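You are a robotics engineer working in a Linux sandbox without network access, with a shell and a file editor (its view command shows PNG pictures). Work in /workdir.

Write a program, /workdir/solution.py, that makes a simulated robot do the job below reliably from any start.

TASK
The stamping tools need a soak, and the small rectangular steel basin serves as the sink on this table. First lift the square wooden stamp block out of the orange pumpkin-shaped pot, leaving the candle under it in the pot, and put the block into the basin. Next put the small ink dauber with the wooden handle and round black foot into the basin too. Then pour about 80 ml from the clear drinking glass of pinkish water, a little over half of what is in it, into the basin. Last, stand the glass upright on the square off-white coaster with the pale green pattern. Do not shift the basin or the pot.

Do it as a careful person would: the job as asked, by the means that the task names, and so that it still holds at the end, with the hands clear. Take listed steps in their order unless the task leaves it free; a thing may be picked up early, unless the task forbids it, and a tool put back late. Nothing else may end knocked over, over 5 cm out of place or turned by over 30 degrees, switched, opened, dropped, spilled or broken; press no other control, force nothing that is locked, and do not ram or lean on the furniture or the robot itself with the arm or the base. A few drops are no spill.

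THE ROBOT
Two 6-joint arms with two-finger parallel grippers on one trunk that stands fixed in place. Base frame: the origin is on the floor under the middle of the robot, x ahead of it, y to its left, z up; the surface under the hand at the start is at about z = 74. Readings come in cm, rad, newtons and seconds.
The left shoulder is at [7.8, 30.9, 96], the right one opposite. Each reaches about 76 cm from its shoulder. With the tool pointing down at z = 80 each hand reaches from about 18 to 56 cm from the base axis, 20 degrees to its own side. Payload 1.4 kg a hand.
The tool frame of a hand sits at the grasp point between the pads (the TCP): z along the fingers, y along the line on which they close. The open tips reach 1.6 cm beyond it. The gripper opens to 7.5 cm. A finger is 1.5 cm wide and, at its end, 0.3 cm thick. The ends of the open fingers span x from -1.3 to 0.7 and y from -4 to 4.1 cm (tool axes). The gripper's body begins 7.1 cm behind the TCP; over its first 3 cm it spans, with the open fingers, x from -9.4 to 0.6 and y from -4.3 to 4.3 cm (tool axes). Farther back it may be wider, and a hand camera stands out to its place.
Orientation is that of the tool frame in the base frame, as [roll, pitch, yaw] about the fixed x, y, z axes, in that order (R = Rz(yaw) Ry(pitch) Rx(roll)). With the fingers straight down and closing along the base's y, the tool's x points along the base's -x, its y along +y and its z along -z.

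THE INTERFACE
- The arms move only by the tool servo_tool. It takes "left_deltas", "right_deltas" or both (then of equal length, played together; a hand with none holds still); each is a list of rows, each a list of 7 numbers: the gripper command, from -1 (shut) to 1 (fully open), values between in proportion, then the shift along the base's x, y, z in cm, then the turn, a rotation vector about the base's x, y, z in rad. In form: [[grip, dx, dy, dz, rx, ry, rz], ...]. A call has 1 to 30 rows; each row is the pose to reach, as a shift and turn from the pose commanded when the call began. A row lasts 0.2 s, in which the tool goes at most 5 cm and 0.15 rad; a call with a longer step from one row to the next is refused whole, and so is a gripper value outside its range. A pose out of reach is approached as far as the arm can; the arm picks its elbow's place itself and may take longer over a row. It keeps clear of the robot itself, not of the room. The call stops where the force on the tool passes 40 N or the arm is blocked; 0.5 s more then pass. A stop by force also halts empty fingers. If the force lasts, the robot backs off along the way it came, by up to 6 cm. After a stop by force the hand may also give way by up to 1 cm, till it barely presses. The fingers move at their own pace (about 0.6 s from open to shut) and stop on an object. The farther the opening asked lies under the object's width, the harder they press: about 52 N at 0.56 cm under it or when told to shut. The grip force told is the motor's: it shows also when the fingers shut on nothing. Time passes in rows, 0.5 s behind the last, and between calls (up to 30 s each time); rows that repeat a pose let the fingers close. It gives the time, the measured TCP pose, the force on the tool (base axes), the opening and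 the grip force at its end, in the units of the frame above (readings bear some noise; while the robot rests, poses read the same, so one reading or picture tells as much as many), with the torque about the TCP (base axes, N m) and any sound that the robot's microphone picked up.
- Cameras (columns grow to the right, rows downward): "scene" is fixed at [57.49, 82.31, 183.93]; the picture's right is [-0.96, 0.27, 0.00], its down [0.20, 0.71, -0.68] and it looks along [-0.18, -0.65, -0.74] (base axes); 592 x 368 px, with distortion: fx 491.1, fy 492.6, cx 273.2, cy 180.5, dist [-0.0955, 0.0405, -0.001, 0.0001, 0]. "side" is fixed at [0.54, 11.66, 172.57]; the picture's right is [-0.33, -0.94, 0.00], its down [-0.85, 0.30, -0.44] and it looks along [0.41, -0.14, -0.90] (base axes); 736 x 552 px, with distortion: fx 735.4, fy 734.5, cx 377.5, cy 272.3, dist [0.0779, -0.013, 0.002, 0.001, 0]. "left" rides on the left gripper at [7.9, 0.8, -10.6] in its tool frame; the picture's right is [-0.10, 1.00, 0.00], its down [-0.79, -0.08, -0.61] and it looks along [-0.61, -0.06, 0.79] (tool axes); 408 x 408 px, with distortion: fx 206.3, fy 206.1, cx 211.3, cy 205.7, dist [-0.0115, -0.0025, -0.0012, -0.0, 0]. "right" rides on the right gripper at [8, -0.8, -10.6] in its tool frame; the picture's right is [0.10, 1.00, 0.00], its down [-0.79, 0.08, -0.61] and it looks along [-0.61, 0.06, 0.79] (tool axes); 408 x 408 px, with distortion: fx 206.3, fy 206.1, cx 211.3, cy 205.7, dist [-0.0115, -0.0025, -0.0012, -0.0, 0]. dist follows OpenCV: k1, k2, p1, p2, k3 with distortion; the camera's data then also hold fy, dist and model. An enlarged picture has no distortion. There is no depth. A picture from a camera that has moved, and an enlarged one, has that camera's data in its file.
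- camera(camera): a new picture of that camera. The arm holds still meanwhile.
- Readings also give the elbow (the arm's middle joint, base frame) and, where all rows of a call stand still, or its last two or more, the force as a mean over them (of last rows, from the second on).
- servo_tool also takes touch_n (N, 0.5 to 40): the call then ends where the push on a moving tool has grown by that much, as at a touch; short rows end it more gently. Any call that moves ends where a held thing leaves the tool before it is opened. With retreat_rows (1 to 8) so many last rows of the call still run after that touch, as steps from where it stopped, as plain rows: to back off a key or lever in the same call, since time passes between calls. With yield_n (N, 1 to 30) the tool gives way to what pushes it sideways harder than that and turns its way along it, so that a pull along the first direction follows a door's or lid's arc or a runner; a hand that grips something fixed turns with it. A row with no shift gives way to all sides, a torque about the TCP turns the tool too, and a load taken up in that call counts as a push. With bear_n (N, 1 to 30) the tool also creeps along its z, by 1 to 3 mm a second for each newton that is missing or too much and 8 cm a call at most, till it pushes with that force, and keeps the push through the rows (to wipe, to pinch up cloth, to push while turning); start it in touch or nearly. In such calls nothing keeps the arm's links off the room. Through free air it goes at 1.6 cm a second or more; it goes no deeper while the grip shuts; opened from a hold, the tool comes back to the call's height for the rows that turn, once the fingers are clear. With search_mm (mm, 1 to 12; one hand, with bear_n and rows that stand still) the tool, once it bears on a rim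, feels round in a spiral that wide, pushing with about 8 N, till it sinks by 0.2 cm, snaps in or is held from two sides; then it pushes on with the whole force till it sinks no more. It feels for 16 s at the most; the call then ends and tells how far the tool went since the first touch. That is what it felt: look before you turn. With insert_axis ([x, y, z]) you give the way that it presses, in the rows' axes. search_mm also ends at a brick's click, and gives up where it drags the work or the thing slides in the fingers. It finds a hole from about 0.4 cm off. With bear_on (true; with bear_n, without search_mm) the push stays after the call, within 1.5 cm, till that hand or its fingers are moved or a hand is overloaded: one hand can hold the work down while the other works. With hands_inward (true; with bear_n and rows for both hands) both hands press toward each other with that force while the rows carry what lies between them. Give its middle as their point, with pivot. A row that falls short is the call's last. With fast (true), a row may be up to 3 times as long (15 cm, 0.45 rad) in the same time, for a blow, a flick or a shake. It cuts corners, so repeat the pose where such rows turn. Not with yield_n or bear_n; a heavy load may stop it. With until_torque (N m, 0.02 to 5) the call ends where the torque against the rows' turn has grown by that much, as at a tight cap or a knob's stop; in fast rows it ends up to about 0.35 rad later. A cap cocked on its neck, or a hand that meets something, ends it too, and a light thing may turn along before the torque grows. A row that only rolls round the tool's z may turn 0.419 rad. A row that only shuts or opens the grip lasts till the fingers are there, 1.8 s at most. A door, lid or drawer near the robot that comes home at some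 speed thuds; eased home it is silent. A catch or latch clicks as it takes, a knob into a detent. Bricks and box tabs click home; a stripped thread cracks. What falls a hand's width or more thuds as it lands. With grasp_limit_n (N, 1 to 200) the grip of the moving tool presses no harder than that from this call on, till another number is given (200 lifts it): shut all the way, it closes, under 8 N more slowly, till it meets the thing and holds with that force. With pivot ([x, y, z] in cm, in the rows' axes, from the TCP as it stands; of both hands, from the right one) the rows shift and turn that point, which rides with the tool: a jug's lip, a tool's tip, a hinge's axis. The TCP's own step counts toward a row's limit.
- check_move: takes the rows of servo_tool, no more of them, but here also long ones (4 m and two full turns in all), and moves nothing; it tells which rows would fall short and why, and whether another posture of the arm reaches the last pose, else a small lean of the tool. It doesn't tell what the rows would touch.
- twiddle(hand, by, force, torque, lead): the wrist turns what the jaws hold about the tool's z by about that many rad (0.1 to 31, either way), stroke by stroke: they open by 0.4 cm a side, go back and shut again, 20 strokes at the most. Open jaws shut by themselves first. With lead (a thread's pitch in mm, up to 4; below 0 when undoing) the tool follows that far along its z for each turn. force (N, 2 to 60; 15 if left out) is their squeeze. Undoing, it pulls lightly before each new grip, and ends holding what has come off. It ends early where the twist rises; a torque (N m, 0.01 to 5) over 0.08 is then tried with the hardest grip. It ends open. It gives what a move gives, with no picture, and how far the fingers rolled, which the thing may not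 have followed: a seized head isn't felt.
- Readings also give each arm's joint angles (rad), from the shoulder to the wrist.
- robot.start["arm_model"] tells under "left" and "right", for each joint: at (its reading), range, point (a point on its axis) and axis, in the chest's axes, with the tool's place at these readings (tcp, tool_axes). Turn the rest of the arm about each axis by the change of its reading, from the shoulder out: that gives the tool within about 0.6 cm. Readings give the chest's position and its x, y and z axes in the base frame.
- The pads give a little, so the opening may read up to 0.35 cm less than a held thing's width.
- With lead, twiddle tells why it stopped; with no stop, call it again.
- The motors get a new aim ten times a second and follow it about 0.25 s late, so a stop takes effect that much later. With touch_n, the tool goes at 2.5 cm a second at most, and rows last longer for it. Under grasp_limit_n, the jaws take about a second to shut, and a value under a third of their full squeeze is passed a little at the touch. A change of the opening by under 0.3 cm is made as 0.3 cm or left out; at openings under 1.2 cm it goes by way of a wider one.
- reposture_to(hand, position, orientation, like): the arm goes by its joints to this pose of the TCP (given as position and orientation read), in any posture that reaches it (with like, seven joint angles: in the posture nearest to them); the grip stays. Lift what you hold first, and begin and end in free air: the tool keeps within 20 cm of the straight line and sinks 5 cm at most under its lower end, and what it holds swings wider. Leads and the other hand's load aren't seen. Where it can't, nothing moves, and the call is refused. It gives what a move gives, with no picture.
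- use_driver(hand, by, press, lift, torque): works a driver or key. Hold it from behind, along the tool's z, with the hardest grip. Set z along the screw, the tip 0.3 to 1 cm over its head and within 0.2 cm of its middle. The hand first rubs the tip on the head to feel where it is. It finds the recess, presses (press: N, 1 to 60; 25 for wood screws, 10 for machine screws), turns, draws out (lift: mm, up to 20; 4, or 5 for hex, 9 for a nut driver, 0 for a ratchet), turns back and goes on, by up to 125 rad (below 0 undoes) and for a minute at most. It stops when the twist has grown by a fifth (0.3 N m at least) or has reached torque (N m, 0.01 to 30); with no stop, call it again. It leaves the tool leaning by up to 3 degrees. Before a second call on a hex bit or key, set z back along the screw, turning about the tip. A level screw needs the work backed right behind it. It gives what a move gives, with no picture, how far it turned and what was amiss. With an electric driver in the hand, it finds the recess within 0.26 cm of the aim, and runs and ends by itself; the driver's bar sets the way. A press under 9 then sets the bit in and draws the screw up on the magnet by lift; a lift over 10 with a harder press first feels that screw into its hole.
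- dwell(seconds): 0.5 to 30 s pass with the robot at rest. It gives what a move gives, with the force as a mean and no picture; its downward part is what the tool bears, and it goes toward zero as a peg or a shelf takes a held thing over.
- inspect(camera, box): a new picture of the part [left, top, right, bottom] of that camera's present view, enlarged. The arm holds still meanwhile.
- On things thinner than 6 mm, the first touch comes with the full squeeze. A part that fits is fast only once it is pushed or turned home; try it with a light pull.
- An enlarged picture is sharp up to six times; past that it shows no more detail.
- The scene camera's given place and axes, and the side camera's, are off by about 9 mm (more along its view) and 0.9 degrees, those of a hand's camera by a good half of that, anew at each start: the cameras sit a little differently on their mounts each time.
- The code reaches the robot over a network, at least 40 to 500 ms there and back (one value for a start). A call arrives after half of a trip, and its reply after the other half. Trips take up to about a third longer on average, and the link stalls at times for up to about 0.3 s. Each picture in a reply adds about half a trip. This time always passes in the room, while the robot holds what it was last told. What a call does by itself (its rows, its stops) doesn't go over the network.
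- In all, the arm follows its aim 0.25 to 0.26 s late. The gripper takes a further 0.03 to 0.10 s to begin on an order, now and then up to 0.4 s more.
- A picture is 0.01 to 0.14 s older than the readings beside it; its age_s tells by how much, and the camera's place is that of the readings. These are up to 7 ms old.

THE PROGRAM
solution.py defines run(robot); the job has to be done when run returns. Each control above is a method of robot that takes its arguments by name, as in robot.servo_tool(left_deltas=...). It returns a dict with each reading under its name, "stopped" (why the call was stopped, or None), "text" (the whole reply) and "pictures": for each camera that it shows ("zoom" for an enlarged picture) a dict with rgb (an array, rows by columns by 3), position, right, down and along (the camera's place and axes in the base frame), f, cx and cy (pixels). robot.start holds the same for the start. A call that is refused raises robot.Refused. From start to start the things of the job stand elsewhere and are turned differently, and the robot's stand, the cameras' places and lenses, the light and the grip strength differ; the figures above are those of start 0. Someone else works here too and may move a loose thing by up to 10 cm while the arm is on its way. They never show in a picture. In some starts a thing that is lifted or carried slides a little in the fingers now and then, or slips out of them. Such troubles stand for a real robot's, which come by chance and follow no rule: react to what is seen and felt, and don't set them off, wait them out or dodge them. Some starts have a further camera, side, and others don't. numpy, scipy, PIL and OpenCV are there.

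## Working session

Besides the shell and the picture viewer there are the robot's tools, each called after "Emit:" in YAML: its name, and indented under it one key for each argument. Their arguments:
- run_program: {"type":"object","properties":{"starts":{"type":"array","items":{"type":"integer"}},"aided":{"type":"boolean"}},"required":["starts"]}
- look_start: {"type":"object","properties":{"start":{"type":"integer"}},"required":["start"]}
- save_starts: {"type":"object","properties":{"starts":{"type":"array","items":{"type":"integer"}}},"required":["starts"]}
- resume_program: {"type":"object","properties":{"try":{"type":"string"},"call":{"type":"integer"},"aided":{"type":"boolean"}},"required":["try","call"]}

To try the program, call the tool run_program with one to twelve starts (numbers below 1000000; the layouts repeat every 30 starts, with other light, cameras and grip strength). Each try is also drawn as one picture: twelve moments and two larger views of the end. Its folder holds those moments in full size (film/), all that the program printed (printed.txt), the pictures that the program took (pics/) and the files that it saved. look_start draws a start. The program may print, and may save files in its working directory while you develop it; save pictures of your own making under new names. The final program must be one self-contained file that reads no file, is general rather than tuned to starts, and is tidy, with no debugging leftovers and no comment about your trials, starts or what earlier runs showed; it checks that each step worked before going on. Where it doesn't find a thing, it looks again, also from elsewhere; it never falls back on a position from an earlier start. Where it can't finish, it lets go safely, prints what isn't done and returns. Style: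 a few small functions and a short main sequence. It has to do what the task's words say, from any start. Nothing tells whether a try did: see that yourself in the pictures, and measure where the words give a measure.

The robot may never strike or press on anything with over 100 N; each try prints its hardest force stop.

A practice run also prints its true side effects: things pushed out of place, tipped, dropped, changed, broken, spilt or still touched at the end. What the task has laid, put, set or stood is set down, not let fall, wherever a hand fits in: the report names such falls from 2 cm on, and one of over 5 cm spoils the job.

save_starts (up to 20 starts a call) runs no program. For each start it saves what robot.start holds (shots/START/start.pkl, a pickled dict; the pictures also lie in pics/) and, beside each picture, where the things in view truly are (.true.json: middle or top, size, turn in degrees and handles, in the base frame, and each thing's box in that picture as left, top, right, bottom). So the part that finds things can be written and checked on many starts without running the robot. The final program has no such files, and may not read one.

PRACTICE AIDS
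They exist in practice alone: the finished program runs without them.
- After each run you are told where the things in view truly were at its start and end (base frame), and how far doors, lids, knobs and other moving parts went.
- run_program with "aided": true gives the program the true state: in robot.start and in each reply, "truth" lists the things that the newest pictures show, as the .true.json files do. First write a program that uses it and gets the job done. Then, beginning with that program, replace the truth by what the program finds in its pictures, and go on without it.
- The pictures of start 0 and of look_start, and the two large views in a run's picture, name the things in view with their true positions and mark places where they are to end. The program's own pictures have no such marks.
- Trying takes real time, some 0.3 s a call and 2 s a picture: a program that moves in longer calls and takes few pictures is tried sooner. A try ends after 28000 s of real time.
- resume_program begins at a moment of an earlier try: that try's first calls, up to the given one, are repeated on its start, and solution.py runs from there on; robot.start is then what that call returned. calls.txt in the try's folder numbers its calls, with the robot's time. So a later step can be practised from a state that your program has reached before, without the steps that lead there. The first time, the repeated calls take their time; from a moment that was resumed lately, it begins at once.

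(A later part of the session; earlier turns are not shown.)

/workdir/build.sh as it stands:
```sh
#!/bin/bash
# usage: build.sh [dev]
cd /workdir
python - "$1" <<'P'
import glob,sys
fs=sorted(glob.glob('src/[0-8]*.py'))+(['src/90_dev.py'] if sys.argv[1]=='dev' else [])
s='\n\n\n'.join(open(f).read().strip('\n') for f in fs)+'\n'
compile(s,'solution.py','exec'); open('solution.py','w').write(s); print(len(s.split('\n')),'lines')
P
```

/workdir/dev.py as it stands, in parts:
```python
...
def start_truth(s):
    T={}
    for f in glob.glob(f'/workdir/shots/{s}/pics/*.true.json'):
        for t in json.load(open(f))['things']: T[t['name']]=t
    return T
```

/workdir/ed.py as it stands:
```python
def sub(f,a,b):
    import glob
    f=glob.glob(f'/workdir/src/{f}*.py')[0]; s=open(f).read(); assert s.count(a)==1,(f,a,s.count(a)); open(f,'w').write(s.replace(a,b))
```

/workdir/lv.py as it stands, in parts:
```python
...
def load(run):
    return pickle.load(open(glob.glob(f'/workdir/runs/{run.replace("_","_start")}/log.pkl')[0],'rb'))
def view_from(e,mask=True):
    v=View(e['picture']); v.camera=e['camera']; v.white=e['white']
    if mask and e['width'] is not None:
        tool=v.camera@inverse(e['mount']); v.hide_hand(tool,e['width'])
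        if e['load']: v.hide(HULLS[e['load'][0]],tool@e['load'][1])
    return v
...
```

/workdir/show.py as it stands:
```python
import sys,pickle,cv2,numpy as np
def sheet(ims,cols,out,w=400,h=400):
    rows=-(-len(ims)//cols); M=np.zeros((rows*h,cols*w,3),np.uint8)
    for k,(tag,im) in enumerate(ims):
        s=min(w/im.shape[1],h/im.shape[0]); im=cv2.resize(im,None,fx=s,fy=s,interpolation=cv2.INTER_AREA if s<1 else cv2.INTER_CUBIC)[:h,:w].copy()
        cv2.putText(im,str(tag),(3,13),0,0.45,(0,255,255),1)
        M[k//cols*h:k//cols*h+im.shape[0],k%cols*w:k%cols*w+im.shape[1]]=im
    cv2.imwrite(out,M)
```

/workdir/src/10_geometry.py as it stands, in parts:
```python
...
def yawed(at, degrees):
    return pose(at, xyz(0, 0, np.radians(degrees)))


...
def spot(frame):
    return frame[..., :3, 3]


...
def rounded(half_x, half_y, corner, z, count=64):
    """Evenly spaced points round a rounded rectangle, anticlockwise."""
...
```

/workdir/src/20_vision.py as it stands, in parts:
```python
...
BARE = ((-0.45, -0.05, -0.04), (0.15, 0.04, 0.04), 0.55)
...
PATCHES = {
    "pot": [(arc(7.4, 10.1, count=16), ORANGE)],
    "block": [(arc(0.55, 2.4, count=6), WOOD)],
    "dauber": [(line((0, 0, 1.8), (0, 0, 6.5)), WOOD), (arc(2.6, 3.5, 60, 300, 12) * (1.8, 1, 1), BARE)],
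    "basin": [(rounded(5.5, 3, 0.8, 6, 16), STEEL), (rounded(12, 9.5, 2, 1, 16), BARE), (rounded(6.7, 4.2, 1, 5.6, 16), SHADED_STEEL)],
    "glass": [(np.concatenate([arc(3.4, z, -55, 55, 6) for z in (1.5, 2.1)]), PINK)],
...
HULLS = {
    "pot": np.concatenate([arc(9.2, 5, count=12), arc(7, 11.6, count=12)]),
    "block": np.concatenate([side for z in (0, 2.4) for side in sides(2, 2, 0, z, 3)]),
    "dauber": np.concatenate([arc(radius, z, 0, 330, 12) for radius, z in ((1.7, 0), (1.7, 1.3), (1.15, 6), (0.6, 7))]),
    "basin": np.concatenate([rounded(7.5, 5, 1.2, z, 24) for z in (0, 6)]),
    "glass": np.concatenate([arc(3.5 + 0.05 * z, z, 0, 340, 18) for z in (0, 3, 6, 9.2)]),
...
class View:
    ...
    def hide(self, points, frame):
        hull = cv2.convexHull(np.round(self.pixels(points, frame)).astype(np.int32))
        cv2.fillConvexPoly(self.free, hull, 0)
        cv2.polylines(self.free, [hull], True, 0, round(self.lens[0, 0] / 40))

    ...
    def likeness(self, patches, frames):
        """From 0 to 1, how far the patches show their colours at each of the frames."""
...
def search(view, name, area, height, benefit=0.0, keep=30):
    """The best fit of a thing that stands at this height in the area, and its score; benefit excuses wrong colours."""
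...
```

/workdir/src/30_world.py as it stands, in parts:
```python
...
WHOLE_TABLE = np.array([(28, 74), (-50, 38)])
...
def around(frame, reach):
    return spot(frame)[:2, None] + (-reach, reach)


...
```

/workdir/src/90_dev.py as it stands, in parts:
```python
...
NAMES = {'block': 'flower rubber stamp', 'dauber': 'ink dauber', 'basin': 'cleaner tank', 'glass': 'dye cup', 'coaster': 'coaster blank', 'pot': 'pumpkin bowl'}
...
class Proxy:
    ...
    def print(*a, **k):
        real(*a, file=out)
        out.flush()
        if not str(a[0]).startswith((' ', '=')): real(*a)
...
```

```bash
cd /workdir && python - <<'P'
from ed import sub
sub('90',"if old is not None and k not in","if old is not None and k in NAMES.values() and k not in")
P
./build.sh dev; grep -v -e MOVED -e take runs/014_start16/log.txt | sed 's/F\[.*fix/ /' | cut -c1-165 | head -120
```

```text
1312 lines
== survey basin pot dauber glass coaster cpu 0
  1 t4 l 17 ( 24.0  40.0 104.0 h  10 p 10) -> ( 24.3  40.4 104.0 h  10 p 10) d[ 0.26  0.37 -0.04] w7.49  [0. 0. 0. 0. 0. 0.] 
  2 t7 r 11 ( 31.0 -12.0 105.0 h   8 p 18) -> ( 30.9 -11.9 104.9 h   8 p 18) d[-0.09  0.07 -0.1 ] w7.49  [0. 0. 0. 0. 0. 0.] 
     3 r   basin   0.71 ( 77.7 -11.8  70.3 y  88 t  7) true( 48.0   8.6  74.0 y 177 t  0)
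     4 r Z basin   0.56 ( 77.4 -12.1  71.8 y  86 t  3) true( 48.0   8.6  74.0 y 177 t  0)
     3 r   pot     0.87 ( 46.3  27.7  74.8 y-124 t  3) true( 42.0  25.0  74.0 y   0 t  0)
     5 r Z pot     0.88 ( 45.1  26.4  75.8 y-121 t  2) true( 42.0  25.0  74.0 y   0 t  0)
     3 r   dauber  0.84 ( 42.8  -5.2  74.0 y-159 t  0) true( 41.6  -5.1  74.0 y -53 t  0)
     6 r Z dauber  0.89 ( 42.9  -5.1  74.2 y-159 t  1) true( 41.6  -5.1  74.0 y -53 t  0)
     3 r   glass   0.52 ( 56.7 -25.7  74.8 y 163 t  2) true( 56.7 -24.7  74.0 y   9 t  0)
     7 r Z glass   0.73 ( 56.4 -25.5  75.1 y 162 t  2) true( 56.7 -24.7  74.0 y   9 t  0)
     3 r   coaster 0.79 ( 38.9 -22.5  73.8 y  19 t  1) true( 38.7 -22.9  74.0 y -67 t  0)
     8 r Z coaster 0.85 ( 38.9 -22.4  73.8 y  20 t  1) true( 38.7 -22.9  74.0 y -67 t  0)
  10 t15 r 12 ( 24.0 -40.0 104.0 h -10 p 10) -> ( 23.9 -40.0 104.0 h -11 p 11) d[-0.11  0.03  0.02] w7.49  [-0.   0.  -0.  -2.  -2.   0.3] 
  11 t18 l 12 ( 32.0  14.0 106.0 h -12 p 20) -> ( 31.4  14.0 106.0 h -12 p 19) d[-0.57  0.01 -0.02] w7.49  [0. 0. 0. 0. 0. 0.] 
     12 l   pot     0.73 ( 41.3  24.3  73.5 y-155 t  1) true( 42.0  25.0  74.0 y   0 t  0)
     12 l   dauber  0.81 ( 42.4  -4.3  73.3 y 134 t  1) true( 41.6  -5.1  74.0 y -53 t  0)
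     12 l   glass   0.33 ( 57.6 -25.6  74.2 y 130 t  2) true( 56.7 -24.7  74.0 y   9 t  0)
     12 l   coaster 0.81 ( 39.0 -22.6  74.1 y  22 t  2) true( 38.7 -22.9  74.0 y -67 t  0)
     12 l   block   0.43 ( 43.2  25.5  81.3 y  -1 t  1) true( 42.0  25.0  81.5 y   0 t  0)
     12 l   block   0.43 ( 43.0  25.5  81.5 y   1 t  1) true( 42.0  25.0  81.5 y   0 t  0)
     13 l Z block   0.77 ( 43.9  25.8  80.5 y  -1 t  2) true( 42.0  25.0  81.5 y   0 t  0)
== pick_up block cpu 5
  14 t26 l 11 ( 24.0  40.0 104.0 h  10 p 10) -> ( 24.3  39.8 104.0 h  11 p 11) d[ 0.32 -0.2   0.04] w7.49  [ 0.5  0.5  0.7  1.5 -2.  -0.1] 
== approach block cpu 7
  15 t33 r 30 ( 37.5  22.0  95.7 h  89 p 49) -> ( 38.1  22.2  96.5 h  91 p 45) d[0.59 0.18 0.74] w7.49  [-0.2 -0.2 -0.2 -2.8 -2.1  1.8] 
     16 r   block   0.75 ( 41.8  26.2  82.6 y  -0 t  2) true( 42.0  25.0  81.5 y   0 t  0)
     16 r   block   0.75 ( 41.8  26.2  82.6 y  -0 t  2) true( 42.0  25.0  81.5 y   0 t  0)
     17 r Z block   0.82 ( 41.2  25.3  81.7 y  -0 t  1) true( 42.0  25.0  81.5 y   0 t  0)
     16 r   pot     0.82 ( 43.4  25.8  75.7 y -96 t  1) true( 42.0  25.0  74.0 y   0 t  0)
     16 r   pot     0.66 ( 43.4  25.8  75.7 y -92 t  1) true( 42.0  25.0  74.0 y   0 t  0)
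     18 r Z pot     0.80 ( 43.0  25.1  74.6 y -95 t  1) true( 42.0  25.0  74.0 y   0 t  0)
  19 t41 r 15 ( 43.1  25.0  87.7 h  90 p 60) -> ( 42.8  24.9  87.8 h  91 p 59) d[-0.32 -0.18  0.04] w7.49  [ 1.2  0.3 -0.8 -2.3 -4.3  2.1] 
     20 r   pot     0.53 ( 45.5  28.5  73.9 y -95 t  2) true( 42.0  25.0  74.0 y   0 t  0)
     20 r   block   0.15 ( 41.3  25.8  82.2 y  -0 t  4) true( 42.0  25.0  81.5 y   0 t  0)
     20 r   block   0.19 ( 42.4  39.8  81.8 y -90 t  3) true( 42.0  25.0  81.5 y   0 t  0)
== close_on block cpu 11
  21 t44 r  2 ( 41.0  23.5  87.6 h  89 p 62) -> ( 41.1  23.5  87.6 h  89 p 62) d[0.02 0.05 0.  ] w5.81  [ -0.6  -1.1  -0.9   0.6 -12.5   0. ] {'grasp_limit_n': 200}
   !! 22 | right hand out of reach, approached as far as the arm can: row 5 (row 5: the arm is stretched; short by 0.7 cm and 0.017 rad)
  22 t46 r  6 ( 43.8  25.0  85.6 h  89 p 60) -> ( 43.0  24.5  85.5 h  89 p 60) d[-0.81 -0.45 -0.09] w5.81  [ -0.6  -1.1  -0.9   0.6 -12.5   0. ] 
   !! 23 | right hand out of reach, approached as far as the arm can: row 2 (row 2: the arm is stretched; short by 1.1 cm and 0.017 rad)
  23 t47 r  3 ( 43.8  25.0  83.8 h  89 p 60) -> ( 43.0  24.5  85.5 h  89 p 61) d[-0.79 -0.46  1.75] w5.81  [ -0.6  -1.1  -0.9   0.6 -12.5   0. ] 
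  24 t48 r  2 ( 43.0  24.5  85.5 h  89 p 61) -> ( 43.0  24.5  85.4 h  89 p 60) d[ 0.02 -0.02 -0.08] w0.00  [ -0.6  -1.1  -0.9   0.6 -12.5   0. ] {'grasp_limit_n': 20
  25 t50 r  2 ( 43.0  24.5  85.4 h  89 p 60) -> ( 42.9  24.5  85.2 h  89 p 61) d[-0.09  0.04 -0.2 ] w5.74  [ -0.6  -1.1  -0.9   0.6 -12.5   0. ] {'grasp_limit_n': 20
   !! 26 | right hand out of reach, approached as far as the arm can: row 1 (row 1: the arm is stretched; short by 0.7 cm and 0.0 rad)
  26 t51 r  3 ( 43.8  25.0  87.8 h  89 p 60) -> ( 42.9  24.6  85.2 h  89 p 61) d[-0.87 -0.43 -2.52] w5.74  [ -0.6  -1.1  -0.9   0.6 -12.5   0. ] 
   !! 27 | right hand out of reach, approached as far as the arm can: row 1 (row 1: the arm is stretched; short by 0.6 cm and 0.0 rad)
  27 t52 r  3 ( 43.8  25.0  87.8 h  89 p 60) -> ( 42.9  24.6  85.3 h  89 p 61) d[-0.86 -0.41 -2.5 ] w5.74  [ -0.6  -1.1  -0.9   0.6 -12.5   0. ] 
   !! 28 | right hand out of reach, approached as far as the arm can: row 1 (row 1: the arm is stretched; short by 0.4 cm and 0.0 rad)
  28 t53 r  3 ( 43.8  25.0  87.8 h  89 p 60) -> ( 42.9  24.5  85.3 h  89 p 61) d[-0.91 -0.47 -2.49] w5.77  [ -0.6  -1.1  -0.9   0.6 -12.5   0. ] 
Setback: the fingers missed the block
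  29 t58 r 20 ( 33.7  15.7  99.6 h  89 p 50) -> ( 34.1  15.4 100.2 h  86 p 50) d[ 0.36 -0.24  0.61] w5.77  [ -0.6  -1.1  -0.9   0.6 -12.5   0. ] 
  30 t59 r  2 ( 34.1  15.4 100.2 h  86 p 50) -> ( 34.0  15.4 100.2 h  86 p 50) d[-0.04  0.02  0.05] w7.46  [ -0.6  -1.1  -0.9   0.6 -12.5   0. ] {'grasp_limit_n': 20
== pick_up block cpu 12
== approach block cpu 14
  31 t63 r  6 ( 34.5  13.2 103.2 h  89 p 54) -> ( 33.9  13.0 103.2 h  89 p 53) d[-0.56 -0.25 -0.03] w7.46  [ -0.6  -1.1  -0.9   0.6 -12.5   0. ] 
     32 r   block   0.47 ( 45.1  25.7  82.4 y   4 t  6) true( 42.0  24.9  81.5 y   2 t  0)
     32 r   block   0.50 ( 45.2  25.8  82.3 y   2 t  7) true( 42.0  24.9  81.5 y   2 t  0)
     33 r Z block   0.63 ( 45.0  25.1  82.7 y   2 t  8) true( 42.0  24.9  81.5 y   2 t  0)
     32 r   pot     0.77 ( 43.7  25.0  75.0 y-106 t  4) true( 42.1  25.0  74.0 y   1 t  0)
     32 r   pot     0.66 ( 43.9  25.1  75.0 y-112 t  5) true( 42.1  25.0  74.0 y   1 t  0)
     34 r Z pot     0.76 ( 43.7  24.6  75.3 y-109 t  4) true( 42.1  25.0  74.0 y   1 t  0)
  35 t71 r 17 ( 43.4  25.0  87.7 h  90 p 65) -> ( 43.7  25.3  87.9 h  93 p 65) d[0.3  0.24 0.2 ] w7.46  [-0.8 -0.4 -1.4 -0.1 -9.9  1.1] 
     36 r   pot     0.39 ( 44.7  27.7  75.2 y -87 t  3) true( 42.1  25.0  74.0 y   1 t  0)
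     36 r   block   0.13 ( 43.1  26.0  81.4 y-170 t  3) true( 42.0  24.9  81.5 y   2 t  0)
     36 r   block   0.21 ( 42.0  15.9  81.6 y -71 t  2) true( 42.0  24.9  81.5 y   2 t  0)
== close_on block cpu 18
  37 t74 r  2 ( 43.7  25.3  87.9 h  93 p 65) -> ( 43.7  25.2  87.7 h  93 p 65) d[-0.04 -0.07 -0.19] w5.77  [-0.8 -0.4 -1.4 -0.1 -9.9  1.1] {'grasp_limit_n': 200}
  38 t76 r  3 ( 43.4  25.0  85.5 h  90 p 65) -> ( 43.5  25.4  86.4 h  92 p 67) d[0.08 0.36 0.95] w5.74  [-0.8 -0.4 -1.4 -0.1 -9.9  1.1] 
  39 t77 r  4 ( 43.4  25.0  83.7 h  90 p 65) -> ( 43.4  25.5  85.5 h  91 p 67) d[0.01 0.45 1.81] w5.74  [-0.8 -0.4 -1.4 -0.1 -9.9  1.1] 
  40 t79 r  2 ( 43.4  25.5  85.5 h  91 p 67) -> ( 43.5  25.2  84.5 h  90 p 66) d[ 0.07 -0.29 -1.02] w0.00  [-0.8 -0.4 -1.4 -0.1 -9.9  1.1] {'grasp_limit_n': 200}
  41 t80 r  2 ( 43.5  25.2  84.5 h  90 p 66) -> ( 43.4  25.4  84.3 h  90 p 66) d[-0.16  0.2  -0.14] w5.77  [-0.8 -0.4 -1.4 -0.1 -9.9  1.1] {'grasp_limit_n': 200}
  42 t82 r  3 ( 43.4  25.0  87.7 h  90 p 65) -> ( 43.2  24.4  85.3 h  89 p 63) d[-0.25 -0.68 -2.35] w5.81  [-0.8 -0.4 -1.4 -0.1 -9.9  1.1] 
  43 t83 r  3 ( 43.4  25.0  87.7 h  90 p 65) -> ( 43.6  25.0  87.9 h  90 p 65) d[ 0.21 -0.08  0.22] w5.81  [-0.8 -0.4 -1.4 -0.1 -9.9  1.1] 
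Setback: the fingers missed the block
  44 t87 r 15 ( 34.6  22.0  94.9 h  90 p 54) -> ( 34.5  22.0  95.4 h  88 p 54) d[-0.12 -0.01  0.57] w5.81  [-0.8 -0.4 -1.4 -0.1 -9.9  1.1] 
  45 t89 r  2 ( 34.5  22.0  95.4 h  88 p 54) -> ( 34.5  22.0  95.5 h  88 p 55) d[ 0.01 -0.02  0.05] w7.49  [-0.8 -0.4 -1.4 -0.1 -9.9  1.1] {'grasp_limit_n': 200}
== pick_up block cpu 18
== approach block cpu 20
  46 t93 r  7 ( 37.5  16.0 100.7 h  90 p 54) -> ( 37.7  16.0 100.5 h  90 p 53) d[ 0.18  0.03 -0.23] w7.49  [-0.8 -0.4 -1.4 -0.1 -9.9  1.1] 
     47 r   block   0.66 ( 44.1  23.5  81.4 y  25 t  4) true( 42.9  23.1  81.5 y  23 t  0)
     47 r   block   0.67 ( 44.1  23.4  81.4 y  23 t  5) true( 42.9  23.1  81.5 y  23 t  0)
     48 r Z block   0.76 ( 44.2  23.8  81.2 y  23 t  6) true( 42.9  23.1  81.5 y  23 t  0)
     47 r   pot     0.87 ( 44.7  23.9  74.7 y-105 t  4) true( 43.1  23.8  74.0 y  19 t  0)
     47 r   pot     0.86 ( 44.7  23.9  74.7 y-105 t  4) true( 43.1  23.8  74.0 y  19 t  0)
     49 r Z pot     0.84 ( 44.6  23.7  74.8 y-105 t  4) true( 43.1  23.8  74.0 y  19 t  0)
  50 t102 r 25 ( 42.8  24.4  87.7 h  23 p 65) -> ( 42.8  24.4  87.7 h  27 p 73) d[ 0.07 -0.05  0.05] w7.49  [-1.1  0.5 -1.3  0.8 -9.3  1.4] 
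  51 t103 r  3 ( 42.8  24.4  87.7 h  23 p 65) -> ( 42.9  24.6  87.8 h  22 p 66) d[0.1  0.22 0.14] w7.49  [-1.1  0.5 -1.3  0.8 -9.3  1.4] 
     52 r   pot     0.74 ( 42.5  25.4  73.3 y-153 t  6) true( 43.1  23.8  74.0 y  19 t  0)
     52 r   block   0.24 ( 44.2  26.8  81.9 y 122 t  5) true( 42.9  23.1  81.5 y  23 t  0)
     52 r   block   0.24 ( 47.4  30.9  81.4 y  41 t  2) true( 42.9  23.1  81.5 y  23 t  0)
== close_on block cpu 24
  53 t106 r  2 ( 44.3  25.8  88.6 h  23 p 65) -> ( 44.4  25.8  88.6 h  23 p 65) d[ 0.03 -0.02 -0.03] w5.81  [ 0.4  1.6 -0.4 -0.5 -8.3  2.3] {'grasp_limit_n': 200}
  54 t108 r  5 ( 42.8  24.6  85.5 h  24 p 65) -> ( 42.9  24.5  84.9 h  24 p 65) d[ 0.16 -0.08 -0.56] w5.81  [ 0.4  1.6 -0.4 -0.5 -8.3  2.3] 
  55 t109 r  2 ( 42.8  24.6  83.7 h  24 p 65) -> ( 42.8  24.8  84.7 h  24 p 66) d[0.05 0.2  1.07] w5.81  [ 0.4  1.6 -0.4 -0.5 -8.3  2.3] 
  56 t111 r  2 ( 42.8  24.8  84.7 h  24 p 66) -> ( 42.8  24.8  84.7 h  25 p 66) d[0.02 0.   0.  ] w3.88  [ 0.4  1.6 -0.4 -0.5 -8.3  2.3] {'grasp_limit_n': 200}
  57 t112 r  1 ( 42.8  24.8  86.9 h  25 p 66) -> ( 42.6  24.3  84.9 h  24 p 64) d[-0.26 -0.49 -2.  ] w3.88  [ 0.4  1.6 -0.4 -0.5 -8.3  2.3] 
  58 t113 r  1 ( 42.8  24.8  87.1 h  25 p 66) -> ( 42.7  24.6  86.3 h  25 p 65) d[-0.18 -0.17 -0.83] w3.88  [ 0.4  1.6 -0.4 -0.5 -8.3  2.3] 
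  59 t114 r  1 ( 42.8  24.8  88.5 h  25 p 66) -> ( 42.8  24.9  88.7 h  25 p 66) d[-0.01  0.15  0.21] w3.88  [ 0.4  1.6 -0.4 -0.5 -8.3  2.3] 
  60 t115 r  1 ( 42.8  24.8  90.9 h  25 p 66) -> ( 42.8  24.7  90.8 h  25 p 66) d[-0.07 -0.08 -0.08] w3.88  [ 0.4  1.6 -0.4 -0.5 -8.3  2.3] 
== approach basin cpu 24
  62 t124 r 33 ( 59.8 -17.7  92.5 h   0 p 66) -> ( 59.5 -17.4  94.0 h   1 p 67) d[-0.28  0.32  1.5 ] w3.88  [ 0.4  1.6 -0.4 -0.5 -8.3  2.3] 
  63 t125 r  2 ( 59.8 -17.7  92.5 h   0 p 66) -> ( 59.9 -17.9  92.7 h  -0 p 66) d[ 0.13 -0.15  0.15] w3.88  [ 0.4  1.6 -0.4 -0.5 -8.3  2.3] 
     64 held block ( 60.6 -18.0  89.4 y  -1 t  1) true( 59.7 -19.7  89.6 y  -3 t  2)
     64 r   basin   0.31 ( 79.5 -15.0  75.1 y  67 t  5) true( 48.0   8.6  74.0 y 177 t  0)
     64 r   basin   0.38 ( 67.3 -14.3  74.9 y  77 t  6) true( 48.0   8.6  74.0 y 177 t  0)
     65 r Z basin   0.41 ( 68.3 -14.8  74.5 y  87 t  5) true( 48.0   8.6  74.0 y 177 t  0)
  66 t130 r 10 ( 56.7  -5.8  92.6 h   0 p 66) -> ( 56.7  -5.6  92.8 h  -0 p 67) d[-0.06  0.13  0.22] w3.88  [ 0.4  1.6 -0.4 -0.5 -8.3  2.3] 
     67 held block ( 57.3  -5.8  89.6 y  -0 t  1) true( 56.3  -7.3  89.9 y  -3 t  3)
     67 r   basin   0.47 ( 85.0 -12.7  73.6 y  84 t  9) true( 48.0   8.6  74.0 y 177 t  0)
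     67 r   basin   0.58 ( 66.9  -9.7  74.7 y  82 t  3) true( 48.0   8.6  74.0 y 177 t  0)
     68 r Z basin   0.55 ( 67.1  -9.9  74.6 y  81 t  3) true( 48.0   8.6  74.0 y 177 t  0)
  69 t139 r 28 ( 65.6 -13.6  85.5 h -30 p 66) -> ( 65.8 -13.3  85.9 h -30 p 65) d[0.2  0.33 0.33] w3.88  [  0.3   1.6  -1.3  -0.2 -10.    2.6] 
  70 t140 r  2 ( 65.6 -13.6  85.5 h -30 p 66) -> ( 65.7 -13.8  85.4 h -30 p 65) d[ 0.15 -0.18 -0.17] w3.88  [  0.3   1.6  -1.3  -0.2 -10.    2.6] 
     71 held block ( 66.2 -14.2  82.1 y -31 t  1) true( 65.2 -15.7  83.3 y -33 t  7)
     71 r   basin   0.42 ( 67.2 -10.6  74.8 y 149 t  4) true( 48.0   8.6  74.0 y 177 t  0)
     71 r   basin   0.40 ( 78.0 -19.3  74.6 y 143 t  2) true( 48.0   8.6  74.0 y 177 t  0)
     72 r Z basin   0.38 ( 79.0 -17.4  74.6 y 148 t  4) true( 48.0   8.6  74.0 y 177 t  0)
== set_down  cpu 30
  73 t144 r  5 ( 65.6 -13.6  81.0 h -30 p 66) -> ( 65.7 -13.8  81.2 h -30 p 66) d[ 0.18 -0.13  0.19] w3.88  [  0.3   1.6  -1.3  -0.2 -10.    2.6] 
```

```bash
cd /workdir && python lv.py v/a.png 014_16:3,4,12,20,67,68
```

```text
(no output)
```

View /workdir/v/a.png

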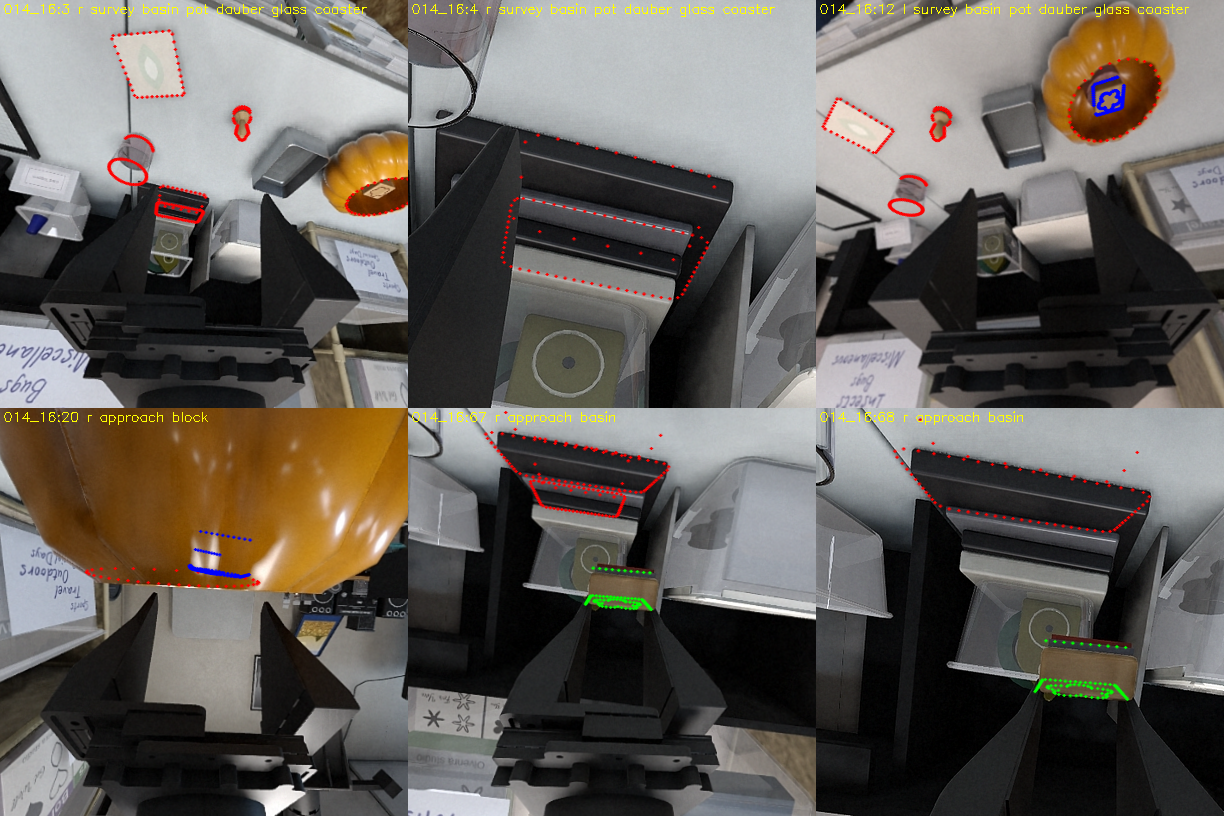

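```bash
cd /workdir && cat dev.py | head -40; cat > e1.py <<'P'
from lv import *
import json
runs=sorted(glob.glob('runs/01[2-9]_*'))
for r in runs:
    L=pickle.load(open(r+'/log.pkl','rb'))
    seen=set(); out=[]
    for e in L:
        if e['eye'] in seen or e['picture']['f']>210 or e['white'] is None or e['n']>20: continue
        seen.add(e['eye']); v=view_from(e)
        t=e['truth'].get('cleaner tank')
        if t is None: continue
        T=yawed([*t['centre'][:2],74],t['yaw'])
        f,s=search(v,'basin',around(T,4),74.)
        likes=[float(v.likeness([p],f)) for p in PATCHES['basin']]
        best=(0,None)
        v2=view_from(e); v2.hide(HULLS['basin'],f)
        g,s2=search(v2,'basin',WHOLE_TABLE,74.)
        out.append('%s true %.2f %s z%.1f false %.2f %s'%(e['eye'][0],s,np.round(likes,2),spot(f)[2]-74,s2,np.round(spot(g))))
    print(r[5:],' | '.join(out))
P
python e1.py
```

```text
import glob,json,pickle,sys,time
for f in sorted(glob.glob('/workdir/src/[0-8]*.py')): exec(compile(open(f).read(),f,'exec'))
from show import sheet
np.set_printoptions(precision=2,suppress=True,linewidth=200)
NAMES={'block':'flower rubber stamp','dauber':'ink dauber','basin':'cleaner tank','glass':'dye cup','coaster':'coaster blank','pot':'pumpkin bowl'}
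def true_pose(T,n):
    t=T[NAMES[n]]; return yawed([t['centre'][0],t['centre'][1],t['foot_top_z'][0]],t['yaw'])
def draw(view,outline,frame,im=None,col=(0,0,255),k=1):
    if im is None: im=cv2.resize(view.rgb[...,::-1],None,fx=k,fy=k,interpolation=cv2.INTER_CUBIC).copy()
    on,out,w=view.trace(outline,frame[None])
    for u in (on[0][w[0]>0.5]+0.5)*k-0.5:
        if np.abs(u).max()<5000: cv2.circle(im,(int(u[0]*16),int(u[1]*16)),16,col,-1,cv2.LINE_AA,4)
    return im
def facing(view,at):
    d=spot(view.camera)-at; return yawed(at,np.degrees(np.arctan2(d[...,1],d[...,0])))
def read_pose(o,h):
    F=pose(o[h+'_position']); F[:3,:3]=Rotation.from_euler('xyz',o[h+'_orientation']).as_matrix(); return F
def start_truth(s):
    T={}
    for f in glob.glob(f'/workdir/shots/{s}/pics/*.true.json'):
        for t in json.load(open(f))['things']: T[t['name']]=t
    return T
012_start10 r true 0.46 [1. 1. 1.] z1.6 false 0.42 [50. -1. 75.] | l true 0.62 [1. 1. 1.] z-1.4 false 0.50 [ 53. -48.  75.]
012_start11 r true 0.66 [1. 1. 1.] z-0.5 false 0.52 [ 72. -13.  72.] | l true 0.63 [1. 1. 1.] z0.1 false 0.34 [ 74. -17.  72.]
012_start12 r true 0.64 [1. 1. 1.] z0.0 false 0.71 [ 80. -11.  70.] | l true 0.63 [1. 1. 1.] z0.9 false 0.32 [ 75. -12.  73.]
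012_start2 r true 0.67 [1. 1. 1.] z0.1 false 0.43 [ 75. -13.  73.] | l true 0.74 [1. 1. 1.] z-2.2 false 0.46 [ 60. -47.  76.]
012_start5 r true 0.81 [1. 1. 1.] z-2.6 false 0.50 [ 67. -32.  72.] | l true 0.61 [1. 1. 1.] z-0.9 false 0.33 [75. -8. 74.]
012_start7 r true 0.81 [1. 1. 1.] z-1.6 false 0.36 [ 70. -16.  74.] | l true 0.55 [1.   0.97 1.  ] z-0.1 false 0.34 [ 69. -25.  74.]
012_start8 r true 0.72 [1. 1. 1.] z0.5 false 0.31 [ 75. -19.  74.] | l true 0.40 [1. 1. 1.] z1.2 false 0.27 [ 75. -47.  74.]
012_start9 r true 0.65 [1. 1. 1.] z-0.2 false 0.67 [ 79. -13.  71.] | l true 0.77 [1. 1. 1.] z-1.8 false 0.49 [ 53. -47.  75.]
013_start10 r true 0.45 [1. 1. 1.] z1.6 false 0.51 [ 75. -10.  75.] | l true 0.61 [1. 1. 1.] z-1.6 false 0.50 [ 53. -47.  75.]
013_start12 r true 0.67 [1. 1. 1.] z0.1 false 0.75 [ 79. -12.  70.] | l true 0.61 [1. 1. 1.] z0.5 false 0.43 [ 75. -11.  73.]
013_start2 r true 0.67 [1. 1. 1.] z0.0 false 0.41 [ 28. -11.  75.] | l true 0.73 [1. 1. 1.] z-1.9 false 0.31 [ 64. -40.  73.]
013_start5 r true 0.81 [1. 1. 1.] z-2.7 false 0.51 [ 67. -32.  72.] | l true 0.64 [1. 1. 1.] z-0.5 false 0.32 [75. -8. 74.]
014_start12 r true 0.66 [1. 1. 1.] z0.1 false 0.74 [ 79. -12.  70.] | l true 0.63 [1. 1. 1.] z0.8 false 0.44 [ 74. -11.  74.]
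014_start14 r true 0.63 [1. 1. 1.] z1.4 false 0.55 [ 69. -12.  75.] | l true 0.69 [1. 1. 1.] z1.1 false 0.33 [ 71. -52.  74.]
014_start15 r true 0.68 [1. 1. 1.] z2.9 false 0.32 [ 69. -16.  75.] | l true 0.62 [1. 1. 1.] z-0.9 false 0.48 [ 52. -51.  75.]
014_start16 r true 0.62 [1. 1. 1.] z-0.3 false 0.72 [ 78. -12.  70.] | l true 0.70 [1. 1. 1.] z-0.7 false 0.40 [ 76. -10.  72.]
014_start17 r true 0.77 [1. 1. 1.] z0.7 false 0.45 [ 74. -16.  73.] | l true 0.46 [1. 1. 1.] z0.3 false 0.32 [72. -7. 75.]
014_start18 r true 0.39 [1.   0.73 1.  ] z-1.1 false 0.44 [ 69. -12.  72.] | l true 0.81 [1. 1. 1.] z-0.8 false 0.39 [70. -4. 74.]
```

```bash
cd /workdir && cat > e2.py <<'P'
from lv import *
R={}
for s in range(30):
    T=start_truth(s)
    if 'pumpkin bowl' not in T: continue
    p=np.array(T['pumpkin bowl']['centre'][:2])
    for n in NAMES:
        if NAMES[n] in T: R.setdefault(n,[]).append([*(np.array(T[NAMES[n]]['centre'][:2])-[p[0]-42+28.3,0])])
for n,v in R.items(): print(n,np.min(v,0),np.max(v,0))
runs=sorted(glob.glob('runs/01[3-9]_*')+glob.glob('runs/012_start[789]')+glob.glob('runs/012_start11'))
for r in runs:
    L=pickle.load(open(r+'/log.pkl','rb'))
    seen=set(); out=[]
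    for e in L:
        if e['eye'] in seen or e['picture']['f']>210 or e['white'] is None or e['n']>20: continue
        seen.add(e['eye']); v=view_from(e)
        t=e['truth'].get('cleaner tank')
        T=yawed([*t['centre'][:2],74],t['yaw'])
        f,s=search(v,'basin',around(T,4),74.)
        v2=view_from(e); v2.hide(HULLS['basin'],f)
        g,s2=search(v2,'basin',WHOLE_TABLE,74.)
        lk=lambda F:[float(v.likeness([(rounded(7.5+d,5+d,1.2+d,z,32),(*BARE[:2],1))],F)) for d,z in ((4.5,1),(3.5,3),(2.5,3))]
        out.append('%s %.2f %s f %.2f %s'%(e['eye'][0],s,np.round(lk(f),2),s2,np.round(lk(g),2)))
    print(r[5:],' | '.join(out))
P
python e2.py
```

```text
block [13.7 15. ] [13.7 25. ]
dauber [  2.4 -15.6] [20.7  9.7]
basin [  7.2 -10.3] [30.9  8.6]
glass [ 21.6 -35.8] [ 34.9 -11.8]
coaster [  3.9 -37.4] [ 18.5 -10.6]
pot [13.7 15. ] [13.7 25. ]
012_start11 r 0.66 [0.78 0.9  0.81] f 0.52 [0.58 0.35 0.34] | l 0.63 [0.62 0.81 0.81] f 0.34 [0.64 0.44 0.36]
012_start7 r 0.81 [0.75 1.   0.72] f 0.36 [0.55 0.5  0.55] | l 0.55 [0.56 0.83 0.67] f 0.34 [0.59 0.71 0.76]
012_start8 r 0.72 [0.72 0.72 0.69] f 0.31 [0.5  0.22 0.27] | l 0.40 [0.73 0.8  0.8 ] f 0.27 [1.   0.9  0.86]
012_start9 r 0.65 [0.87 0.97 0.66] f 0.67 [0.5  0.14 0.13] | l 0.77 [0.78 0.77 0.75] f 0.49 [0.78 0.65 0.68]
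013_start10 r 0.45 [0.94 0.94 0.91] f 0.51 [0.7  0.67 0.67] | l 0.61 [0.75 0.97 0.75] f 0.50 [0.75 0.65 0.68]
013_start12 r 0.67 [0.72 0.79 0.67] f 0.75 [0.5  0.14 0.09] | l 0.61 [0.62 0.78 0.66] f 0.43 [0.52 0.4  0.4 ]
013_start2 r 0.67 [0.7  0.72 0.6 ] f 0.41 [0.71 0.82 0.76] | l 0.73 [0.76 0.75 0.73] f 0.31 [0.88 0.69 0.72]
013_start5 r 0.81 [0.75 0.78 0.81] f 0.51 [0.75 0.72 0.65] | l 0.64 [0.53 0.9  0.59] f 0.32 [0.92 0.84 0.86]
014_start12 r 0.66 [0.72 0.79 0.63] f 0.74 [0.52 0.14 0.09] | l 0.63 [0.62 0.78 0.66] f 0.44 [0.51 0.41 0.29]
014_start14 r 0.63 [0.69 0.86 0.71] f 0.55 [0.62 0.49 0.61] | l 0.69 [0.66 0.71 0.75] f 0.33 [1.   0.75 0.81]
014_start15 r 0.68 [0.74 0.78 0.79] f 0.32 [0.84 0.68 0.57] | l 0.62 [0.62 0.84 0.62] f 0.48 [0.85 0.68 0.63]
014_start16 r 0.62 [0.63 0.77 0.57] f 0.72 [0.52 0.14 0.09] | l 0.70 [0.59 0.78 0.66] f 0.40 [0.7  0.59 0.29]
014_start17 r 0.77 [0.81 0.81 0.81] f 0.45 [0.48 0.42 0.42] | l 0.46 [0.69 0.86 0.68] f 0.32 [0.79 0.84 0.77]
014_start18 r 0.39 [0.5  0.77 0.63] f 0.44 [0.76 0.6  0.57] | l 0.81 [0.62 0.62 0.69] f 0.39 [0.63 0.71 0.53]
```

```bash
cd /workdir && grep -v MOVED runs/014_start16/log.txt | sed -n '/== approach block/,/== close_on/p' | grep -e take | head -5; for n in pot block basin glass dauber coaster; do cat runs/01[34]_*/log.txt | grep "take $n" | awk -v n=$n '{print $4}' | sort -n | awk -v n=$n '{a[NR]=$1} END{print n, NR, "p50",a[int(NR*.5)],"p75",a[int(NR*.75)],"p90",a[int(NR*.9)],"p97",a[int(NR*.97)],"max",a[NR]}'; done; for r in runs/01[34]_*; do echo "$r $(grep -o 'fix\[.*\]' $r/log.txt | tr -d 'fix[]' | awk '{m=sqrt($4*$4+$5*$5+$6*$6); if(m>M)M=m} END{print M}')"; done
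```

```text
        take block chi 1.1 miss [-0.34  2.28 -0.18]
        take pot chi 1.1 miss [-0.54 -0.18 -0.53]
        take pot chi 25.2 miss [ 3.16 -0.74  0.26]
        take block chi 4.9 miss [-0.66 -1.06 -1.09]
        take pot chi 4.8 miss [-1.53 -0.45 -1.32]
pot 29 p50 1.3 p75 2.8 p90 5.3 p97 7.2 max 25.2
block 68 p50 1.6 p75 3.2 p90 13.0 p97 39.3 max 216.5
basin 100 p50 1.1 p75 2.3 p90 8.3 p97 113.7 max 211.0
glass 63 p50 0.4 p75 1.9 p90 4.1 p97 7.2 max 10.5
dauber 53 p50 0.5 p75 1.3 p90 2.4 p97 3.7 max 7.0
coaster 33 p50 0.6 p75 1.5 p90 7.6 p97 25.6 max 26.3
runs/013_start10 9.46256
runs/013_start12 5.68331
runs/013_start2 4.95177
runs/013_start5 6.8942
runs/014_start12 4.45982
runs/014_start14 5.69034
runs/014_start15 8.81192
runs/014_start16 12.5144
runs/014_start17 5.37215
runs/014_start18 3.21559
```

```bash
cd /workdir && echo "--- 15"; grep -v -e MOVED -e take runs/014_start15/log.txt | sed -n '/== tip/,/^water/p' | sed 's/fix\[.*//' | cut -c1-200 | head -14;  echo "--- 12"; awk '/== close_on glass/{p=1} p' runs/014_start12/log.txt | grep -v -e MOVED -e take -e ' r   ' -e ' r Z' | sed 's/fix\[.*//' | cut -c1-170 | head -24
```

```text
--- 15
== tip  cpu 49
  120 t229 r  1 ( 58.8  -5.0  91.5 h  52 p 47) -> ( 58.6  -4.9  91.1 h  52 p 46) d[-0.24  0.06 -0.4 ] w0.65 F[ 4.  0. -3.] 
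  121 t231 r  4 ( 58.8  -5.0  92.8 h  51 p 51) -> ( 58.8  -5.2  92.1 h  54 p 51) d[-0.   -0.22 -0.69] w0.65 F[12.  4. -4.] 
  122 t233 r  5 ( 58.4  -4.9  93.8 h  50 p 59) -> ( 58.1  -4.9  92.7 h  54 p 57) d[-0.3  -0.06 -1.11] w0.65 F[ 6.  3. -5.] 
  123 t235 r  5 ( 57.5  -4.6  94.1 h  46 p 70) -> ( 57.8  -4.2  94.2 h  50 p 70) d[0.35 0.33 0.09] w0.65 F[ 2.  1. -1.] 
   !! 124 | stops so far: 1 stopped in row 12 (right hand): the arm was blocked; the commanded pose is now the measured one
Setback: the right arm was stopped: stopped in row 12 (right hand): the arm was blocked; the commanded pose is now the measured one
== pour  cpu 49
== pick_up glass cpu 49
== approach basin cpu 49
  126 t248 r 34 ( 39.7  -0.6 101.4 h  15 p 36) -> ( 39.8  -0.7 103.6 h  10 p 35) d[ 0.13 -0.07  2.14] w0.65 F[-3. -2. -4.] 
  127 t250 r  5 ( 39.7  -0.6 101.4 h  15 p 36) -> ( 39.7  -0.7 100.0 h  14 p 32) d[-0.02 -0.07 -1.45] w0.65 F[ 4.  4. -1.] 
     128 held glass ( 36.9   2.0  91.7 y-119 t 15) true( 37.7   3.3  89.6 y   7 t 13)
     128 r   dauber  0.46 ( 59.9  -3.4  75.5 y-177 t  4) true( 60.0  -2.5  74.0 y-175 t 50)
--- 12
== close_on glass cpu 40
  91 t132 r  2 ( 58.1 -26.2  86.3 h -61 p 36) -> ( 57.9 -26.3  86.1 h -61 p 36) d[-0.12 -0.1  -0.18] w3.80 F[-7. -1. -0.] 
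  92 t134 r  3 ( 57.8 -26.8  83.8 h -60 p 35) -> ( 57.9 -26.7  83.8 h -60 p 35) d[ 0.16  0.14 -0.04] w3.80 F[5. 0. 1.] 
  93 t135 r  2 ( 57.8 -26.8  82.0 h -60 p 35) -> ( 57.7 -26.9  81.5 h -60 p 35) d[-0.08 -0.06 -0.49] w3.80 F[0. 0. 0.] 
     95 fit 0.63 moved 0.21 1.8 rim [-1.13  3.79 -1.23] pitch 33.1 roll -0.0 ( 61.2 -25.3  74.0 y 164 t  2) true( 61.2 -25.1  74.0 y-145 t  0)
  96 t136 r  2 ( 57.6 -26.9  81.5 h -60 p 34) -> ( 57.8 -26.8  81.6 h -60 p 34) d[0.17 0.09 0.09] w0.64 F[-1.  0.  0.] 
  97 t137 r  1 ( 57.8 -26.8  82.5 h -60 p 34) -> ( 57.6 -26.9  81.8 h -60 p 34) d[-0.26 -0.03 -0.73] w0.64 F[-1. -1. -3.] 
  98 t138 r  1 ( 57.8 -26.8  82.7 h -60 p 34) -> ( 57.0 -26.9  82.0 h -60 p 33) d[-0.84 -0.07 -0.71] w0.64 F[-7. -1. -4.] 
  99 t139 r  1 ( 57.8 -26.8  82.9 h -60 p 34) -> ( 57.2 -26.9  82.3 h -60 p 34) d[-0.58 -0.03 -0.56] w0.64 F[-9. -2. -6.] 
  100 t139 r  1 ( 57.8 -26.8  83.2 h -60 p 34) -> ( 57.7 -26.8  82.5 h -60 p 34) d[-0.12  0.06 -0.7 ] w0.64 F[ 9.  2. -5.] 
  101 t140 r  1 ( 57.8 -26.8  83.4 h -60 p 34) -> ( 57.9 -26.8  83.5 h -60 p 34) d[0.06 0.09 0.12] w0.64 F[11.  2. -5.] 
  102 t141 r  1 ( 57.8 -26.8  84.4 h -60 p 34) -> ( 57.7 -26.8  84.2 h -60 p 34) d[-0.13  0.06 -0.23] w0.64 F[-3. -1. -8.] 
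  103 t142 r  1 ( 57.8 -26.8  85.1 h -60 p 34) -> ( 58.3 -26.9  86.0 h -60 p 36) d[ 0.44 -0.09  0.94] w1.04 F[ 7.  1. -3.] 
     104 held glass ( 61.7 -25.4  78.5 y 164 t  1) true( 61.0 -26.3  73.6 y-144 t 14)
     105 fit 0.42 moved 0.97 9.8 rim [ 0.08  3.11 -1.24] pitch 25.5 roll 0.2 ( 62.0 -26.3  78.8 y 164 t 11) true( 61.5 -26.4  74.0 y-139 t  3)
== approach basin cpu 41
   !! 106 | stopped in row 1 (right hand): the held thing left the tool; the commanded pose is now the measured one
Setback: the glass slipped out of the fingers
  107 t148 r 18 ( 48.1 -26.1  98.6 h -61 p 37) -> ( 48.1 -26.1  98.6 h -61 p 37) d[-0.06  0.01  0.07] w0.00 F[-6. -1. -2.] 
  108 t150 r  2 ( 48.1 -26.1  98.6 h -61 p 37) -> ( 48.2 -26.1  98.6 h -60 p 37) d[ 0.1   0.03 -0.01] w7.52 F[-3. -1. -1.] 
== pour  cpu 42
== pick_up glass cpu 42
== approach glass cpu 49
  109 t159 r  6 ( 47.1 -23.9  99.2 h -60 p 34) -> ( 46.9 -24.0  99.1 h -60 p 34) d[-0.2  -0.11 -0.05] w7.52 F[-7. -1. -4.] 
```

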